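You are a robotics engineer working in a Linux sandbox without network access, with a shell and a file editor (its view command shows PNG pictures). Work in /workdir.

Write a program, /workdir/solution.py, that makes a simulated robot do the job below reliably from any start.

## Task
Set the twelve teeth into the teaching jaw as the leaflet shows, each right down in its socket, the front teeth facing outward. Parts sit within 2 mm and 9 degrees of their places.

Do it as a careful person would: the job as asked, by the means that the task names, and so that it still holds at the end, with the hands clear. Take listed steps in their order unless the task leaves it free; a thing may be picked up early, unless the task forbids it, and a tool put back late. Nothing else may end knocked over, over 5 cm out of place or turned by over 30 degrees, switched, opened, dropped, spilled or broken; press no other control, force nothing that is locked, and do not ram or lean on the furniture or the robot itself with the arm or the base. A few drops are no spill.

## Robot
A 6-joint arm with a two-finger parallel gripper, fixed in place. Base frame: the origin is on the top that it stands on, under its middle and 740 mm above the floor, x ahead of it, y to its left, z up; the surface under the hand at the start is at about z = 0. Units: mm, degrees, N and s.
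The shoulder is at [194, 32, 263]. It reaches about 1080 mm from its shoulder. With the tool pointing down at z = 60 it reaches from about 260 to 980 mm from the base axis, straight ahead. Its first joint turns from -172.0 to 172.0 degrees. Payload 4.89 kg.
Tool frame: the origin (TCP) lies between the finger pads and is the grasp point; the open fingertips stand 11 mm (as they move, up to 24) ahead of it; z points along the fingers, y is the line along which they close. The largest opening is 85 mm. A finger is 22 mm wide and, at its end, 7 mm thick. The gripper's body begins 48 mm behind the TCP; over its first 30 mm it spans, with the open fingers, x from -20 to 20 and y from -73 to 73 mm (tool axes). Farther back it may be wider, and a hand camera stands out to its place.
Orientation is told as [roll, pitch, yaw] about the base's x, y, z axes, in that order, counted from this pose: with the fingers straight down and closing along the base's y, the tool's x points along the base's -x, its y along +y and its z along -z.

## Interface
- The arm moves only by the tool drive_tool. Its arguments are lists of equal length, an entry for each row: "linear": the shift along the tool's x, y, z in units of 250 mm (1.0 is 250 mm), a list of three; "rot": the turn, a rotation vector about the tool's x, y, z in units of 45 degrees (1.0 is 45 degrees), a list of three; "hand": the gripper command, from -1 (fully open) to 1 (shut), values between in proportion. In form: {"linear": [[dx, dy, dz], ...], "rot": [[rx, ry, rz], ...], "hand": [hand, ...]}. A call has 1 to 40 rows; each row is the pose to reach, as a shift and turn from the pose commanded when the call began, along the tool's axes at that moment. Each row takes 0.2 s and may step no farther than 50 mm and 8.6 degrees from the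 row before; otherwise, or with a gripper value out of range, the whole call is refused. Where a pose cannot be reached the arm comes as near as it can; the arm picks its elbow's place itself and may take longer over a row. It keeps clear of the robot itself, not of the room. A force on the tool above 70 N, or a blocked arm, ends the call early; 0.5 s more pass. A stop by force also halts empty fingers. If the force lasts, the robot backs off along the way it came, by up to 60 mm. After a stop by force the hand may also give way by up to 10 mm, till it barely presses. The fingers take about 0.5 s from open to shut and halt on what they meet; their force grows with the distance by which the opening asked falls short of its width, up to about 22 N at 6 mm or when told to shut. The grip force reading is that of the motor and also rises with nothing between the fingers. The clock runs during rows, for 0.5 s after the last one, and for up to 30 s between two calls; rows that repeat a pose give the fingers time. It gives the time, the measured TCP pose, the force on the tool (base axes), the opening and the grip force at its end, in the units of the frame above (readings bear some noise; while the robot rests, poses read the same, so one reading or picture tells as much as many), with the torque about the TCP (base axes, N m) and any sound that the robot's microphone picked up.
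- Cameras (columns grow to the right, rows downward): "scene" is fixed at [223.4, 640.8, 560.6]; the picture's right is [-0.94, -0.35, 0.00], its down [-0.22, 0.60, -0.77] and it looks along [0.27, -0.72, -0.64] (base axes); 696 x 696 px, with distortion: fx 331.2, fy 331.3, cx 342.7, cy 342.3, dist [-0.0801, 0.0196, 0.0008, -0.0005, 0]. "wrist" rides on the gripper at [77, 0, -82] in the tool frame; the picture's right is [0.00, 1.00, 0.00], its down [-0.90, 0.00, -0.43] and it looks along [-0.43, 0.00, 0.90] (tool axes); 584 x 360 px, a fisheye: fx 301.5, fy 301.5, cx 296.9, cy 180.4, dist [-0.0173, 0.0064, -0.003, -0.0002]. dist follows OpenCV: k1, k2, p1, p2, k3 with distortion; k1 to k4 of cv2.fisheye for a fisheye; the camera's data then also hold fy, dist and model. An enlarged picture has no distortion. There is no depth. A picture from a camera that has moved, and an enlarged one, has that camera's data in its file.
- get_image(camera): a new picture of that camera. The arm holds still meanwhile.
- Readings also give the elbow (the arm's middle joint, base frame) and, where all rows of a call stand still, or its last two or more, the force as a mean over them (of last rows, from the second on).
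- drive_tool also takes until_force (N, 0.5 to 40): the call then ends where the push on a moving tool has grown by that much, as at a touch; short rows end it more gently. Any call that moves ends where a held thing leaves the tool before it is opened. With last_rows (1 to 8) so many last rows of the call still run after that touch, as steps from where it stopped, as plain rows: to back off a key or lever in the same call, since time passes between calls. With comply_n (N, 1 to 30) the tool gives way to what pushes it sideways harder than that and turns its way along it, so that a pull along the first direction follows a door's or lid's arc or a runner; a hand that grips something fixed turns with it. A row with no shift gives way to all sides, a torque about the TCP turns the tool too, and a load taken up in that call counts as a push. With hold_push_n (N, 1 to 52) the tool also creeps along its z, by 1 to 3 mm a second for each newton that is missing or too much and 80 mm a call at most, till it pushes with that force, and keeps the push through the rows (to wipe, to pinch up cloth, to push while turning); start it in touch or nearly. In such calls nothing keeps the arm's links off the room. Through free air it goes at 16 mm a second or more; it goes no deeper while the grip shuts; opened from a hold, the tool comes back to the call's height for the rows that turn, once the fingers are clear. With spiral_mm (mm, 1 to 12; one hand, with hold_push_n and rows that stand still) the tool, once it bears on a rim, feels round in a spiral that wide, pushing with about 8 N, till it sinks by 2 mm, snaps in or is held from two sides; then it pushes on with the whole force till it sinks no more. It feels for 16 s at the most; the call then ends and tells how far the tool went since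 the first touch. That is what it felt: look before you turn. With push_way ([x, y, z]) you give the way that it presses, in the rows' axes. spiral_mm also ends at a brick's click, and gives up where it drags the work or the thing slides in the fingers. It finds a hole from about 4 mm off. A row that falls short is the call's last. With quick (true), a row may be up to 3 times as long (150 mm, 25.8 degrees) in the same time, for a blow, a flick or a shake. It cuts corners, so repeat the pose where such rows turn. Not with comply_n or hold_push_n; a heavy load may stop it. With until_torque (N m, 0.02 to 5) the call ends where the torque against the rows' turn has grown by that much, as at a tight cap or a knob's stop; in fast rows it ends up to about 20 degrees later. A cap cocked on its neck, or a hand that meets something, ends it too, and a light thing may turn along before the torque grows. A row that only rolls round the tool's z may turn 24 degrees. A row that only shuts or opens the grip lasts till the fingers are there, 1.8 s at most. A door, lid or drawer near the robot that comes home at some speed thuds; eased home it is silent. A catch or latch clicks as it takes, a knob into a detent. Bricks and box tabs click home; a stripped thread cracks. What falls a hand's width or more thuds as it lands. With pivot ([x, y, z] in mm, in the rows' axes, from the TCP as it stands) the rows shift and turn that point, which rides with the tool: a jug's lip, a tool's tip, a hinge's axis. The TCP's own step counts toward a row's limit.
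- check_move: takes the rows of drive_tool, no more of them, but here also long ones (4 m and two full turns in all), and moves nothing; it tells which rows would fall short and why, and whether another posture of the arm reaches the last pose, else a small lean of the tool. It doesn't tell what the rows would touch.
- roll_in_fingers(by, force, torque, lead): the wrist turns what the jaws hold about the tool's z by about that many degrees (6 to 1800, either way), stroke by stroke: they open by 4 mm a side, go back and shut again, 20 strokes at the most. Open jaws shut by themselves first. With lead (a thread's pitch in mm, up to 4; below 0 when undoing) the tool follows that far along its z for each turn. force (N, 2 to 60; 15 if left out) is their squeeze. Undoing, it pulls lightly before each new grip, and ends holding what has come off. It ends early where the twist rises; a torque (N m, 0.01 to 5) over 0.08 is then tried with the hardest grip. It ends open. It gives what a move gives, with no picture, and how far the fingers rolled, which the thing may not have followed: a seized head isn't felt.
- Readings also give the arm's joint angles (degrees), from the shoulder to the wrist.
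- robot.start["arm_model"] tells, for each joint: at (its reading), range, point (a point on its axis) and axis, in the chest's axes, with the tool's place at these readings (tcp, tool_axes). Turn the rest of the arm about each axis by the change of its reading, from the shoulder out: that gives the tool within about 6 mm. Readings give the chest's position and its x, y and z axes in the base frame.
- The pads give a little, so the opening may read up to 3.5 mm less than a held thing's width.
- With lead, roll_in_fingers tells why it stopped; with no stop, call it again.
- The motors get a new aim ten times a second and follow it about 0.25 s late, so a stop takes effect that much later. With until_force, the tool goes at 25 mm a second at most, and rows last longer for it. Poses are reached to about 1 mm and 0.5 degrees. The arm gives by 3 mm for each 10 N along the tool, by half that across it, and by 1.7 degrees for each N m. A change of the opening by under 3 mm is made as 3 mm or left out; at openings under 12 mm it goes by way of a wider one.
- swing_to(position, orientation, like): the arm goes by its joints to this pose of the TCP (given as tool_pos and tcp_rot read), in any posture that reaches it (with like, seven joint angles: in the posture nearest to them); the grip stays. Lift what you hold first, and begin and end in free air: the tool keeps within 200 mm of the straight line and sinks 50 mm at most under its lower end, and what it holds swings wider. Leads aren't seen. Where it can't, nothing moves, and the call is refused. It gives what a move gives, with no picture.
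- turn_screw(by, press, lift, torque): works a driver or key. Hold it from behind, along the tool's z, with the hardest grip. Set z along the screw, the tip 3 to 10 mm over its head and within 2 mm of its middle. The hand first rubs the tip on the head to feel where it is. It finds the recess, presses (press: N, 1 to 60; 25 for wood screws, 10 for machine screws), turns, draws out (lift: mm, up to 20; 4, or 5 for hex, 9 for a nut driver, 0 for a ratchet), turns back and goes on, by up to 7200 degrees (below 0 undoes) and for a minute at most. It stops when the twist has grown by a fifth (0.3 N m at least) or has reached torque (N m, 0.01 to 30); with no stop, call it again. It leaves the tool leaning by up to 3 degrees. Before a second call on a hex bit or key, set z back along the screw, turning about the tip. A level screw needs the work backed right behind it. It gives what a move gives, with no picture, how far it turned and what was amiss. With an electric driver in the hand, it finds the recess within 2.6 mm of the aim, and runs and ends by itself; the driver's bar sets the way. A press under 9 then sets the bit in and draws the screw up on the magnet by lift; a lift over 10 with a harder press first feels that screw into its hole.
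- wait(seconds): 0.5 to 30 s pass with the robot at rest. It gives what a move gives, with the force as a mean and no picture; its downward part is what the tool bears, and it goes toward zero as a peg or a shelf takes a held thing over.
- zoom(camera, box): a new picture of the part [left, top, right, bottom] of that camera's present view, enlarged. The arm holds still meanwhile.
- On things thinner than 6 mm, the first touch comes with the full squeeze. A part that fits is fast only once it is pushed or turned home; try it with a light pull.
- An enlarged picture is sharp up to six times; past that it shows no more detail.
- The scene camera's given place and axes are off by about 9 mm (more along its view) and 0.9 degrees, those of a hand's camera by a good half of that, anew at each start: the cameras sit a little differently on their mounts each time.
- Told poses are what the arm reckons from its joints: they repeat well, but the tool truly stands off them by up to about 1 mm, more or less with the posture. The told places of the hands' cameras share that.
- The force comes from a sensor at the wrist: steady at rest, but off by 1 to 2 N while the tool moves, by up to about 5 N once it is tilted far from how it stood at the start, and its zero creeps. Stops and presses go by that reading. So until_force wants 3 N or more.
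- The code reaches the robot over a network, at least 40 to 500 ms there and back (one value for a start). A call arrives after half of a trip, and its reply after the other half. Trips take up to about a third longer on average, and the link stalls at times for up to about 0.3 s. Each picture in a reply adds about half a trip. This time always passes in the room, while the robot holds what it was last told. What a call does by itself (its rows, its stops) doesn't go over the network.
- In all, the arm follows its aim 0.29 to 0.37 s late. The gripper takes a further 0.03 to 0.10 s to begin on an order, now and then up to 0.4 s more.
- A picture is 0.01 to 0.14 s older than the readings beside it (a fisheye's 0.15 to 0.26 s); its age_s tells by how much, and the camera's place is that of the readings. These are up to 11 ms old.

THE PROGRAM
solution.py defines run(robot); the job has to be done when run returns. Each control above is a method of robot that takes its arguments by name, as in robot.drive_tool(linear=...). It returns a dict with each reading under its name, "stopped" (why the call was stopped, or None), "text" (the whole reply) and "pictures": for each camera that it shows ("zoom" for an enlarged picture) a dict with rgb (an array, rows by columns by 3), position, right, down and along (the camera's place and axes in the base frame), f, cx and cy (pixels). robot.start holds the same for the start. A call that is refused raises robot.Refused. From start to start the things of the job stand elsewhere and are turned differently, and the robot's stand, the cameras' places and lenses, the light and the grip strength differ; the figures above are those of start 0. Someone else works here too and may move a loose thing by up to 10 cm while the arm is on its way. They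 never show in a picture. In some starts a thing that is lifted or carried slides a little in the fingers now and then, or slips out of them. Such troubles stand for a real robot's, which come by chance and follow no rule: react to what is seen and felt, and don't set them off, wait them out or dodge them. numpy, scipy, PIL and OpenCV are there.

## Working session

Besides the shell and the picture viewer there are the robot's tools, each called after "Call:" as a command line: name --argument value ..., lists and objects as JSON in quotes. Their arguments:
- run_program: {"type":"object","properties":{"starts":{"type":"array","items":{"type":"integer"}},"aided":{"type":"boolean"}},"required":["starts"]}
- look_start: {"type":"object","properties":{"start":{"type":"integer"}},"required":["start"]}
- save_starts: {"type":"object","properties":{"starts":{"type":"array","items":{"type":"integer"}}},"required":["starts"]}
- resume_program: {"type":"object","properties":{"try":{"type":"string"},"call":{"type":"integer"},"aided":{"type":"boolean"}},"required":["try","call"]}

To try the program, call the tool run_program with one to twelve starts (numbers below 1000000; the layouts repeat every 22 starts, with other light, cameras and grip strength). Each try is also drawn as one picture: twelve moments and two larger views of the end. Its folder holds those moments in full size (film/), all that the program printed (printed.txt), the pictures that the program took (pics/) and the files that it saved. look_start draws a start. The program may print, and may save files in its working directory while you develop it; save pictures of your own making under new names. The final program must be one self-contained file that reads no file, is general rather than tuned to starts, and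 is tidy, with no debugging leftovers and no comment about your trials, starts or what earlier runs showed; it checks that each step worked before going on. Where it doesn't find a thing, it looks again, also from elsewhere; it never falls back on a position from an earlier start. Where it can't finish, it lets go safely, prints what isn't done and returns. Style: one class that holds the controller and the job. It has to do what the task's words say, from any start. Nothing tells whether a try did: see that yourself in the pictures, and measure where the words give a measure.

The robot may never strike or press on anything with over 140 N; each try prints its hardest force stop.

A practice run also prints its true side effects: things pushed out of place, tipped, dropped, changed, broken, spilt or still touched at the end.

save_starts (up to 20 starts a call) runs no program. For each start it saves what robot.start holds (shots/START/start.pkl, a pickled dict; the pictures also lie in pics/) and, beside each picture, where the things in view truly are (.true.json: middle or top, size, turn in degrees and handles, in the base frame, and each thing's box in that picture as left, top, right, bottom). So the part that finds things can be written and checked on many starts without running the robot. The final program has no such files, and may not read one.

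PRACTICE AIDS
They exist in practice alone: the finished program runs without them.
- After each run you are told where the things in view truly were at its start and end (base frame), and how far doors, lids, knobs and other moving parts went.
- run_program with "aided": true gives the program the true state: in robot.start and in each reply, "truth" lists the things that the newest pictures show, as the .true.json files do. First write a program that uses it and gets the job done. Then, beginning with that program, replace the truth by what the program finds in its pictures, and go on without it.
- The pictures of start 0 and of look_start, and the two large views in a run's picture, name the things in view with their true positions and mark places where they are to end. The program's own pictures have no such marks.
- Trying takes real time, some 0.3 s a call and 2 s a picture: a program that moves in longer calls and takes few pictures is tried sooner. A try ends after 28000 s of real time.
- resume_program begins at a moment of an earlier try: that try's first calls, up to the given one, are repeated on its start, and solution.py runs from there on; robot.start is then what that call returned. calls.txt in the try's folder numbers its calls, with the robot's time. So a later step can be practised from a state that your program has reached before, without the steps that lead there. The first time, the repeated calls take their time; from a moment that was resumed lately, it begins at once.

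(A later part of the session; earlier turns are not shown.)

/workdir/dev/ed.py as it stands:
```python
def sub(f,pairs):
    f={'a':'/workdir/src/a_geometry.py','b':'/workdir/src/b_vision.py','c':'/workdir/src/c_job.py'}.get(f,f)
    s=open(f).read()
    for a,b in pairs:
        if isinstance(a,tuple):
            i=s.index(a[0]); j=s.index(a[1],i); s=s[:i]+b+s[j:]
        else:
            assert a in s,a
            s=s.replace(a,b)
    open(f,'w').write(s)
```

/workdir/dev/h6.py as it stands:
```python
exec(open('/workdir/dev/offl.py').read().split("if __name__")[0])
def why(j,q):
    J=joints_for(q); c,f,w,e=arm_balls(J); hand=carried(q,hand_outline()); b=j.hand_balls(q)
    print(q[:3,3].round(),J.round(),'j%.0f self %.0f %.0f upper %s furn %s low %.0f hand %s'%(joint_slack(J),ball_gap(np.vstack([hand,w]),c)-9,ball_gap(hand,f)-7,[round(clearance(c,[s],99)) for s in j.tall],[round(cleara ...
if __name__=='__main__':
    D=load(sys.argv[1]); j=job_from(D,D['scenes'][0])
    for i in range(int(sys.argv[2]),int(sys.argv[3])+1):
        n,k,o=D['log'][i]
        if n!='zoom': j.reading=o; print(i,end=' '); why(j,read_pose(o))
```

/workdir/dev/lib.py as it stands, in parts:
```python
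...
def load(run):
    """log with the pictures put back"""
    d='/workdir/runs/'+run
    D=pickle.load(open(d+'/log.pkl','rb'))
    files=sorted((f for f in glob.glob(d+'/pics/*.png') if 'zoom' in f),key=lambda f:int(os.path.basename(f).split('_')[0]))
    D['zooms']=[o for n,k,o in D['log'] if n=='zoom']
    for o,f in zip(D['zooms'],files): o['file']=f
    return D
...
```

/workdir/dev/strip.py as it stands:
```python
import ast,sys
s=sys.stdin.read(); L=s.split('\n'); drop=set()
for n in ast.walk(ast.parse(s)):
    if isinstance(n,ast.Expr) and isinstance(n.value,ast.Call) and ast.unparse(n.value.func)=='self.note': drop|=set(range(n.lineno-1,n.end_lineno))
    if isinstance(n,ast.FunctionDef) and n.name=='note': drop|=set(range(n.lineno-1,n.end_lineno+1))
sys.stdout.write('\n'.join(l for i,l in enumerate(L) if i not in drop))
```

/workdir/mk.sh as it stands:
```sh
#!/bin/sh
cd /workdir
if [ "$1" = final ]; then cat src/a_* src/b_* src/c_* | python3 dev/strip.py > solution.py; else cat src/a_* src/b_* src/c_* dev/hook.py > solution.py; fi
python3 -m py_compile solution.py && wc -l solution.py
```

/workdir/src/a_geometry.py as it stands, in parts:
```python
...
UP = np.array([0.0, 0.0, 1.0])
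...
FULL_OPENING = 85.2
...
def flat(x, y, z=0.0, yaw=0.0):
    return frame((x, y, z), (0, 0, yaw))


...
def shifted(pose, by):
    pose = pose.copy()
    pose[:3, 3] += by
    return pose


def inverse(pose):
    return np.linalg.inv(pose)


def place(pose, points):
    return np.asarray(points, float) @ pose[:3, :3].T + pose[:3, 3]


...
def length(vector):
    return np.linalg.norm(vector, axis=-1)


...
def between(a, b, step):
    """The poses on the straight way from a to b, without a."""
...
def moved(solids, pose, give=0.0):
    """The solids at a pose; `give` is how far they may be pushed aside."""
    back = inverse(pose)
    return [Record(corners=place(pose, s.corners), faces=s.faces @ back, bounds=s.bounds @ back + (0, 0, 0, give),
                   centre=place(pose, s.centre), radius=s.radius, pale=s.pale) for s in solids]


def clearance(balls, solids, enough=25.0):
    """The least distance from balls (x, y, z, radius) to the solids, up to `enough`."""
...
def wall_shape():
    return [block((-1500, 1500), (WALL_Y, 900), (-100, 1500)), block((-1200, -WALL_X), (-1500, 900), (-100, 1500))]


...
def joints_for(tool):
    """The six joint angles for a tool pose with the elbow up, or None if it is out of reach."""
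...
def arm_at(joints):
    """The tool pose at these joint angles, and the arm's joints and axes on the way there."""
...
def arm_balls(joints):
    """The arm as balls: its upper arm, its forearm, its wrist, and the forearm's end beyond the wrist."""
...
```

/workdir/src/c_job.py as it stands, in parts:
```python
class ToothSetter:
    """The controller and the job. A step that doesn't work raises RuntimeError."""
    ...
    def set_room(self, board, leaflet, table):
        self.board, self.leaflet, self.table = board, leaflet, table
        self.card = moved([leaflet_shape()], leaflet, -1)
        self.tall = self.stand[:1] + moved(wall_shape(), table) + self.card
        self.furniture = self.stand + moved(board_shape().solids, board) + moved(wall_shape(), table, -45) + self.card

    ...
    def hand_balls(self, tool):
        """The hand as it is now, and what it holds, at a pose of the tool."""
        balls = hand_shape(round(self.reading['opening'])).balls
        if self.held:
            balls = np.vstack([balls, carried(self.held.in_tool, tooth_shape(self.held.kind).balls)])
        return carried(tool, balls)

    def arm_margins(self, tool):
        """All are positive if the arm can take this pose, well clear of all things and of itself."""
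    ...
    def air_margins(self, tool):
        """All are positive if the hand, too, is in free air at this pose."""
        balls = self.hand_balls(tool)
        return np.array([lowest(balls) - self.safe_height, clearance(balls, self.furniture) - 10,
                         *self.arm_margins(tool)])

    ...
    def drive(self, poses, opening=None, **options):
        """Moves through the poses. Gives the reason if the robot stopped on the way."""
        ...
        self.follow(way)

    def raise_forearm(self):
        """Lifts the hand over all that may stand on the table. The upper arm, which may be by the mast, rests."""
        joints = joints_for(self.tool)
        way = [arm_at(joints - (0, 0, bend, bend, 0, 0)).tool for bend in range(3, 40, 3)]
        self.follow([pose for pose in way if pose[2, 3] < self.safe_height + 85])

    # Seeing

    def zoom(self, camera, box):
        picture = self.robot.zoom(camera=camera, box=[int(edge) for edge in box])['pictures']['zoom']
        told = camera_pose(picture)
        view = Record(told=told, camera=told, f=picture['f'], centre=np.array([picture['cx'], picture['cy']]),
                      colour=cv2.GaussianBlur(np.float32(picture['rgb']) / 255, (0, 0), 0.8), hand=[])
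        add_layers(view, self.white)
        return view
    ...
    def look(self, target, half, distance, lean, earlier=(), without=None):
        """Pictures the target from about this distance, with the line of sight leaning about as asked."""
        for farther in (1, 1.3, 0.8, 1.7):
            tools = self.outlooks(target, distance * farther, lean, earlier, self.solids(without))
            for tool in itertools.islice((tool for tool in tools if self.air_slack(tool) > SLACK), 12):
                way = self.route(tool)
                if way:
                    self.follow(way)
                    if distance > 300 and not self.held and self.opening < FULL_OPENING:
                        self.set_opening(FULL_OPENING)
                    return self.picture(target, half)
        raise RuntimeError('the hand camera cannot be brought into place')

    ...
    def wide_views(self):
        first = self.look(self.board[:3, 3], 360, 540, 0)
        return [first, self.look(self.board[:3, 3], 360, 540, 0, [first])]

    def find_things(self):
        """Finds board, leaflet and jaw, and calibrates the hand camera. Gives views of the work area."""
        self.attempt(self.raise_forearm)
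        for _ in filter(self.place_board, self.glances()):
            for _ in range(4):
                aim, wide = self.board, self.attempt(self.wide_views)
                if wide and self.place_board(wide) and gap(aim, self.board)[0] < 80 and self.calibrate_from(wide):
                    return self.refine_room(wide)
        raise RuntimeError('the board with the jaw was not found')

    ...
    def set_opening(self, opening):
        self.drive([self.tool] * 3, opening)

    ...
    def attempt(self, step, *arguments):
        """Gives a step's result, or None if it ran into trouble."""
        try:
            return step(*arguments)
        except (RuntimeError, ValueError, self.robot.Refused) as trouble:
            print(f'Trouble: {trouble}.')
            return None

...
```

```bash
cd /workdir && python3 - <<'E'
exec(open('dev/ed.py').read())
sub('c',[("""            self.set_opening(FULL_OPENING)
            self.held = None
""","""            self.set_opening(self.reading['opening'] + 25)
            self.held = None
""")])
E
cat > dev/latest.py <<'E'
import glob,os
R={}
for d in sorted(glob.glob('/workdir/runs/03[47]_*')+glob.glob('/workdir/runs/04[06]_*')+glob.glob('/workdir/runs/0[5-9]*_*')):
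    if os.path.exists(d+'/log.pkl') and os.path.getsize(d+'/log.pkl')>2.5e6: R[int(d.split('start')[1])%22]=os.path.basename(d)
LATEST=[R[k] for k in sorted(R)]
if __name__=='__main__': print(*LATEST)
E
L=($(python3 dev/latest.py)); echo ${#L[@]}; (timeout 560 python3 dev/offl.py ${L[@]:0:11} > /tmp/o1.txt 2>&1 &  timeout 560 python3 dev/offl.py ${L[@]:11} > /tmp/o2.txt 2>&1; wait); cat /tmp/o1.txt /tmp/o2.txt | awk '/==/{printf "\n%s ",$2;next} /NO PLAN/{printf "[%s] ",$0;next} {printf "%s/%s/%s(%s) ",substr($1,1,1),$2,$4,$NF}'
```

```text
21
```

```bash
cd /workdir && ls -la runs/04[06]_*/log.pkl runs/037*/log.pkl | awk '{print $5,$9}' | sort -n | head -3; sed -i 's/2.5e6/2.0e6/' dev/latest.py; L=($(python3 dev/latest.py)); echo ${L[@]}; env | grep -i "thread"; export OMP_NUM_THREADS=1 OPENBLAS_NUM_THREADS=1; (timeout 550 python3 -u dev/offl.py ${L[@]:0:11} > /tmp/o1.txt 2>&1 &  timeout 550 python3 -u dev/offl.py ${L[@]:11} > /tmp/o2.txt 2>&1; wait); cat /tmp/o1.txt /tmp/o2.txt | awk '/==/{printf "\n%s ",$2;next} /NO PLAN/{printf "[%s] ",$0;next} {printf "%s/%s/%s(%s) ",substr($1,1,1),$2,$4,$NF}'
```

```text
2212077 runs/037_start312/log.pkl
2389564 runs/037_start311/log.pkl
3703781 runs/040_start368/log.pkl
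046_start396 046_start397 046_start398 040_start377 046_start400 046_start401 040_start358 046_start359 040_start338 046_start405 046_start407 046_start408 046_start409 040_start366 046_start411 040_start368 037_start325 040_start370 040_start371 046_start416 034_start219

046_start396 p/socket/63(0.5s) c/11/85(3.2s) 
046_start397 m/0/112(4.2s) p/socket/56(5.9s) c/16/92(35.6s) 
046_start398 i/11/120(6.4s) 
040_start377 m/0/176(16.1s) m/16/74(2.1s) p/16/99(1.4s) c/0/122(41.5s) c/11/83(2.8s) i/11/51(25.2s) 
046_start400 m/11/79(2.5s) p/socket/61(6.2s) c/socket/56(10.0s) i/11/99(3.4s) 
046_start401 i/0/210(79.2s) i/11/123(11.1s) i/0/96(70.1s) 
040_start358 m/0/74(3.1s) m/socket/59(0.3s) [premolar NO PLAN 3.2s [(array([-346.,   31.,    8.]), array([-0.99,  0.  ,  0.16]))]] c/11/61(3.5s) i/0/231(2.2s) i/11/97(0.6s) 
046_start359 m/0/115(32.1s) m/16/71(2.9s) p/0/146(36.1s) p/16/74(1.9s) 
040_start338 m/socket/45(3.0s) p/0/119(13.5s) p/socket/51(0.1s) 
046_start408 p/0/149(29.8s) p/16/74(2.1s) c/0/205(77.9s) c/16/79(5.2s) i/socket/49(21.8s) 
046_start409 p/0/106(11.8s) p/socket/51(0.2s) i/0/199(37.7s) i/11/124(2.7s) 
040_start366 m/0/174(59.6s) m/16/74(2.6s) c/socket/48(3.0s) 
046_start411 m/16/55(7.4s) c/socket/51(6.0s) 
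040_start368 i/0/100(24.5s) 
037_start325 p/socket/29(4.9s) p/0/105(9.8s) p/socket/63(0.5s) c/16/51(5.3s) p/0/153(9.9s) p/16/75(1.5s) c/11/56(3.7s) i/socket/73(0.2s) i/11/51(21.2s) 
040_start370 m/0/74(3.8s) p/0/92(9.8s) p/socket/51(0.1s) c/0/121(48.9s) c/11/83(2.9s) i/11/63(10.1s) 
040_start371 c/11/78(19.5s) i/0/96(5.2s) 
046_start416 m/16/81(2.6s) p/socket/43(3.4s) c/0/93(5.8s) 
034_start219 m/0/80(2.3s) m/0/146(4.0s) 
```

```bash
cd /workdir && grep -c nudge runs/040_start358/notes.txt; cat > dev/startup.py <<'E'
exec(open('/workdir/dev/h6.py').read().split("if __name__=='")[0])
from latest import LATEST
S=[(int(f.split('/')[-2]),pickle.load(open(f,'rb'))['tool_pos']) for f in glob.glob('/workdir/shots/*/start.pkl')]
Ds={int(r.split('start')[1])%22:pickle.load(open('/workdir/runs/%s/log.pkl'%r,'rb')) for r in LATEST}
rel=[]
for n,p in S:
    if n%22 not in Ds: continue
    st=Ds[n%22]['state']; b=st['board'][:3,3]; p=np.array(p)
    rel.append((length(p[:2]),(np.degrees(np.arctan2(p[1],p[0])-np.arctan2(b[1],b[0]))+180)%360-180,p[2],*place(inverse(st['table']),p)[:2]))
rel=np.array(rel); print(rel.min(0),rel.max(0))
rng=np.random.default_rng(int(sys.argv[1])); n=0
for lay,D in Ds.items():
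    st=D['state']; b=st['board'][:3,3]
    for _ in range(14):
        r=rng.uniform(rel[:,0].min(),rel[:,0].max()); a=np.arctan2(b[1],b[0])+np.radians(rng.choice([-1,1])*rng.uniform(20,abs(rel[:,1]).max()+2)); z=rng.uniform(255,372)
        s=dict(D['log'][0][2]); j=ToothSetter(Record(start=s)); j.tool=j.tool.copy(); j.tool[:3,3]=(r*np.cos(a),r*np.sin(a),z); t0=j.tool
        ways=[]
        def follow(w):
            ways.append(w)
            if w: j.tool=w[-1]
        j.follow=follow; j.picture=lambda *a: Record(camera=j.tool@j.mount)
        j.raise_forearm(); t1=j.tool; e=flat(*rng.normal(0,12,2),0,rng.normal(0,1))
        j.set_room(st['board']@e,st['leaflet']@e,st['board']@e); m=j.air_margins(j.tool)
        t=time.time(); n+=1
        try: j.wide_views(); ok='ok'
        except RuntimeError as x: ok='FAIL'
        if ok!='ok' or m.min()<-15 or time.time()-t>8: print(lay,ok,t0[:3,3].round(),(t1-t0)[:3,3].round(),m.round(),[len(w) for w in ways],'%.0fs'%(time.time()-t))
print(n)
E
export OMP_NUM_THREADS=1 OPENBLAS_NUM_THREADS=1; (timeout 550 python3 -u dev/startup.py 1 > /tmp/o1.txt 2>&1 & timeout 550 python3 -u dev/bench.py > /tmp/o2.txt 2>&1; wait); cat /tmp/o1.txt | cut -c1-150 | tail -50; grep -c . /tmp/o2.txt; grep "FAIL\|detour" /tmp/o2.txt; tail -1 /tmp/o2.txt | cut -c1-100
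```

```text
3
6 ok [ -82. -515.  259.] [-19. -34. 116.] [ 54.  15.  47. 238.  96.  20. -50.] [6, 14, 37] 0s
6 ok [  -7. -473.  331.] [ -6. -12.  60.] [ 70.  15.  53. 238.  96.  20. -30.] [3, 20, 37] 0s
6 FAIL [-443. -442.  364.] [-2. -1. 20.] [ 64.  15.  17. 238.  96. -20. -73.] [1] 78s
6 ok [459. -12. 306.] [18. -7. 80.] [  64.   15.   46.  238.   95.  -93. -102.] [4, 26, 35] 0s
6 ok [ 381. -278.  288.] [ 14. -24.  99.] [ 66.  15.  50. 238.  85. -33. -54.] [5, 11, 35] 0s
6 ok [-194. -534.  323.] [ -8. -10.  60.] [ 62.  15.  38. 238.  96.  20. -80.] [3, 24, 39] 0s
6 ok [ 432. -154.  348.] [ 5. -5. 40.] [  67.   15.   45.  238.   86. -110. -124.] [2, 22, 35] 0s
7 ok [ -22. -487.  338.] [-4. -8. 40.] [ 57.  15.  52. 238.  96.  20. -34.] [2, 32, 40] 0s
7 ok [   6. -626.  343.] [-2. -6. 41.] [ 63. -60.  59. 238.  96.  20.  -5.] [2, 30, 39] 0s
8 ok [128. 634. 309.] [ 5. 14. 81.] [  69. -158.   55.  238.   96.   20. -129.] [4, 34, 35] 0s
8 ok [ 27. 599. 256.] [  6.  37. 138.] [ 73. -83.  58. 238.  96.  20. -55.] [7, 36, 35] 0s
9 ok [487. 344. 359.] [ 4.  2. 20.] [ 58. -85.  63. 238.  96.  20. -73.] [1, 28, 36] 0s
9 ok [511. 318. 321.] [13.  5. 60.] [ 59. -78.  66. 238.  96.  20. -66.] [3, 26, 36] 0s
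9 ok [ -32. -505.  316.] [ -7. -14.  59.] [ 54.  15.  52. 238.  96.  20. -34.] [3, 21, 38] 0s
11 ok [ 234. -586.  367.] [ 0. -3. 20.] [ 66. -78.  63. 238.  95.  20. -58.] [1, 36, 35] 0s
11 ok [ 246. -531.  282.] [  3. -28.  98.] [ 60. -51.  68. 238.  94.  20.  10.] [5, 36, 35] 0s
12 ok [566. -92. 325.] [13. -6. 60.] [ 64.  15.  60. 238.  92.  20. -43.] [3, 34, 36] 0s
12 ok [-273.  423.  274.] [-14.  31. 118.] [  71. -315.   53.  238.   96.  -51. -258.] [6, 19, 16] 0s
12 ok [-377.  390.  343.] [-4.  6. 40.] [  62. -315.   42.  238.   96.  -46. -324.] [2, 21, 36] 0s
12 FAIL [-418.  500.  332.] [-3.  5. 61.] [  72. -313.   44.  238.   96. -101. -346.] [3] 78s
12 ok [-274.  486.  351.] [-2.  6. 40.] [  70. -279.   56.  238.   96.  -35. -222.] [2, 18, 37] 0s
12 ok [-61. 644. 321.] [ 0. 10. 61.] [ 61. -78.  54. 238.  96.  -7.  10.] [3, 22, 36] 0s
13 ok [   9. -569.  309.] [ -6. -18.  80.] [ 68. -75.  58. 238.  96.  20. -11.] [4, 34, 39] 0s
13 ok [ 126. -589.  318.] [ -2. -13.  60.] [ 58. -68.  65. 238.  96.  20. -38.] [3, 30, 37] 0s
14 ok [-142. -582.  283.] [-13. -20.  99.] [  61. -110.   45.  238.   96.   20.  -56.] [5, 36, 39] 0s
14 ok [  -3. -551.  363.] [-1. -3. 20.] [ 63.  15.  57. 238.  96.  20. -16.] [1, 30, 38] 0s
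14 ok [ -93. -531.  305.] [-10. -17.  79.] [ 63. -40.  47. 238.  96.  20. -51.] [4, 20, 38] 0s
15 ok [-168. -562.  330.] [-6. -9. 60.] [ 70. -65.  42. 238.  96.  20. -70.] [3, 21, 38] 0s
15 ok [ 136. -632.  305.] [ -1. -16.  80.] [ 64. -80.  56. 238.  96.  20. -50.] [4, 26, 38] 0s
15 ok [  89. -621.  297.] [ -3. -18.  80.] [ 56. -82.  59. 238.  96.  20. -52.] [4, 26, 38] 0s
15 ok [  -4. -438.  356.] [-2. -4. 20.] [ 55.  15.  48. 238.  96.  20. -37.] [1, 20, 38] 0s
15 ok [-107. -459.  339.] [-5. -7. 40.] [ 58.  15.  41. 238.  96.  20. -71.] [2, 21, 37] 0s
16 ok [ 364. -519.  331.] [  3. -11.  60.] [ 70. -73.  62. 238.  88.  20. -43.] [3, 24, 37] 0s
16 ok [ 314. -534.  351.] [ 1. -7. 40.] [ 71. -86.  65. 238.  90.  20. -55.] [2, 15, 36] 0s
17 ok [ 110. -547.  351.] [-1. -7. 40.] [ 71. -53.  66. 238.  96.  20. -97.] [2, 22, 38] 0s
17 ok [-118. -618.  339.] [-3. -6. 41.] [  58. -314.   49.  238.   96.   20. -319.] [2, 28, 39] 0s
17 ok [  17. -455.  307.] [ -8. -19.  79.] [  65. -143.   53.  238.   96.   20. -160.] [4, 26, 39] 0s
17 ok [  93. -504.  315.] [ -4. -19.  80.] [  73.  -64.   61.  238.   96.   20. -106.] [4, 22, 37] 0s
17 ok [-262. -501.  361.] [-2. -2. 20.] [  61. -331.   31.  238.   96.   20. -340.] [1, 24, 39] 0s
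18 ok [-259.  459.  352.] [-3.  7. 40.] [ 71. -49.  56. 238.  96. -22.  10.] [2, 17, 34] 0s
18 ok [-386.  299.  337.] [-6.  7. 40.] [ 56. -43.  35. 238.  96. -55. -23.] [2, 20, 37] 0s
18 ok [-321.  413.  279.] [-14.  25.  98.] [ 57. -62.  48. 238.  96. -37.  10.] [5, 17, 36] 0s
19 ok [-244. -564.  293.] [-13. -15. 100.] [  72. -311.   37.  238.   96.   20. -327.] [5, 21, 38] 1s
19 ok [-205. -400.  346.] [-6. -5. 40.] [  65. -249.   27.  238.   96.   20. -209.] [2, 19, 38] 0s
19 ok [ -88. -562.  370.] [-1. -3. 20.] [  69. -169.   49.  238.   96.   20. -179.] [1, 22, 38] 0s
19 ok [  14. -538.  299.] [ -7. -21.  79.] [  57.  -84.   58.  238.   96.   20. -116.] [4, 22, 38] 0s
19 ok [-260. -383.  274.] [-29. -20. 117.] [  70. -314.   22.  238.   96.   20. -278.] [6, 20, 38] 0s
19 ok [ -97. -451.  317.] [ -9. -13.  59.] [  55. -156.   42.  238.   96.   20. -148.] [3, 16, 38] 0s
19 ok [ -65. -533.  308.] [ -9. -18.  80.] [  67. -149.   50.  238.   96.   20. -163.] [4, 24, 38] 0s
19 ok [-320. -440.  325.] [-10.  -8.  60.] [  64. -339.   23.  238.   96.   20. -350.] [3, 36, 38] 0s
19
8 024_start28 False detour 66 z 172 edge 196 120 122 0.6
9 024_start28 True detour 32 z 142 edge 122 122 252 0.1
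10 024_start28 False detour 45 z 121 edge 221 122 122 0.4
11 024_start28 True detour 34 z 142 edge 122 122 252 0.1
16 024_start28 False detour 43 z 135 edge 249 154 154 0.2
32 025_start58 False detour 65 z 148 edge 298 106 118 0.6
43 027_start47 True detour 37 z 149 edge 103 103 276 0.3
49 027_start62 True detour 31 z 138 edge 264 115 115 0.1
110 034_start212 False detour 68 z 172 edge 326 82 104 1.2
125 034_start216 True detour 31 z 137 edge 262 117 117 0.1
145 034_start220 True detour 54 z 138 edge 240 240 373 0.5
173 025_start44 True detour 56 z 141 edge 232 232 365 0.8
230 033_start201 False detour 67 z 192 edge 302 99 99 0.7
231 033_start201 True detour 30 z 137 edge 60 60 341 0.1
242 033_start204 False detour 75 z 132 edge -5 -5 97 0.6
264 034_start215 False detour 87 z 174 edge 55 46 80 1.2
265 034_start215 True detour 63 z 143 edge 80 79 299 0.3
273 034_start215 True detour 63 z 143 edge 80 79 298 0.2
294 8 9 10 11 16 32 43 49 110 125 145 173 230 231 242 264 265 273
```

```bash
cd /workdir && head -1 /tmp/o1.txt; cat > /tmp/c.py <<'E'
exec(open('/workdir/dev/h6.py').read().split("if __name__=='")[0])
from latest import LATEST
S={int(f.split('/')[-2]):pickle.load(open(f,'rb'))['tool_pos'] for f in glob.glob('/workdir/shots/*/start.pkl')}
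for f in glob.glob('/workdir/runs/0[2-4]*/pics/000_wrist.json'):
    n=int(f.split('start')[1].split('/')[0]); p=json.load(open(f))
    if p['right'][1]>0.999 and p['position'][2]>330: S.setdefault(n,np.array(p['position'])+(77,0,-82))
Ds={int(r.split('start')[1])%22:pickle.load(open('/workdir/runs/%s/log.pkl'%r,'rb')) for r in LATEST}
out=[]
for n,p in S.items():
    if n%22 not in Ds: continue
    D=Ds[n%22]; st=D['state']; j=ToothSetter(Record(start=D['log'][0][2])); j.tool=j.tool.copy(); j.tool[:3,3]=p; t0=j.tool
    def follow(w):
        if w: j.tool=w[-1]
    j.follow=follow; j.raise_forearm(); W=moved(wall_shape(),st['table'])
    c=[clearance(np.vstack([*arm_balls(joints_for(t))[1:],j.hand_balls(t)]),W,500) for t in (t0,j.tool)]
    m0=j.arm_margins(t0); ms=j.arm_margins(shifted(t0,(380-p[2])*UP))
    out.append((c[1],c[0],n,n%22,*p,m0.min(),ms.min(),j.arm_margins(j.tool).min()))
out=np.array(sorted(out)); print(len(out)); print(out[:10].round()); print(out[np.argsort(out[:,8])[:10]].round())
E
python3 /tmp/c.py
```

```text
[ 437.17  -47.37  258.6  -353.9  -446.86] [655.82  70.59 368.9  596.27 318.3 ]
198
[[ -16.   -6.  409.   13.  204. -608.  330.   10.   10.   10.]
 [  -1.   18.   15.   15.  158. -610.  298.   10.   10.   10.]
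 [   2.    4.   17.   17.   69. -469.  369.   -1.   -1.   -1.]
 [   6.   14. 1057.    1.  218. -565.  338.   10.   10.   10.]
 [  25.   42. 1104.    4.  473. -415.  309.   10.   10.   10.]
 [  36.   70. 1035.    1.  250. -514.  269.   10.   10.   10.]
 [  51.   51. 1039.    5.  461.  -72.  329.   10.   10.   10.]
 [  55.   55. 1017.    5.  424. -181.  362.   10.   10.   10.]
 [  58.   65.  324.   16.  362. -521.  338.   10.   10.   10.]
 [  58.   79.  205.    7.  187. -545.  299.   10.   10.   10.]]
[[ 103.  103.  502.   18. -178.  400.  330.  -43.  -55.  -43.]
 [ 267.  267. 1018.    6.  -33. -559.  344.  -26.  -26.  -26.]
 [ 242.  242.   27.    5.    0. -490.  270.  -24.  -24.  -24.]
 [ 306.  306.   47.    3.  -24. -560.  283.  -23.  -23.  -23.]
 [  64.   78.  507.    1.   23. -467.  324.  -19.  -18.  -19.]
 [ 204.  204.    5.    5.   34. -457.  286.  -15.  -16.  -16.]
 [ 242.  242. 1015.    3.   16. -516.  355.  -15.  -15.  -15.]
 [ 136.  140.  504.   20.   25. -515.  357.  -12.  -12.  -12.]
 [ 214.  214. 1040.    6.   37. -494.  302.  -10.   -9.  -10.]
 [  68.  102. 1013.    1.   58. -449.  276.   -7.   -8.   -8.]]
```

```bash
cd /workdir && python3 - <<'E'
exec(open('dev/ed.py').read())
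sub('c',[(("    def raise_forearm","    # Seeing"),'''    def lift(self, height):
        """Lifts the hand straight up or, where the mast holds the upper arm back, by the elbow alone."""
        if self.drive(between(self.tool, shifted(self.tool, max(0, height - self.tool[2, 3]) * UP), 30)):
            joints = joints_for(self.tool)
            way = [arm_at(joints - (0, 0, bend, bend, 0, 0)).tool for bend in range(2, 40, 2)]
            self.follow([pose for pose in way if pose[2, 3] < height])

'''),
("self.attempt(self.raise_forearm)","self.attempt(self.lift, self.safe_height + 70)")])
E
./mk.sh
```

```text
1938 solution.py
```

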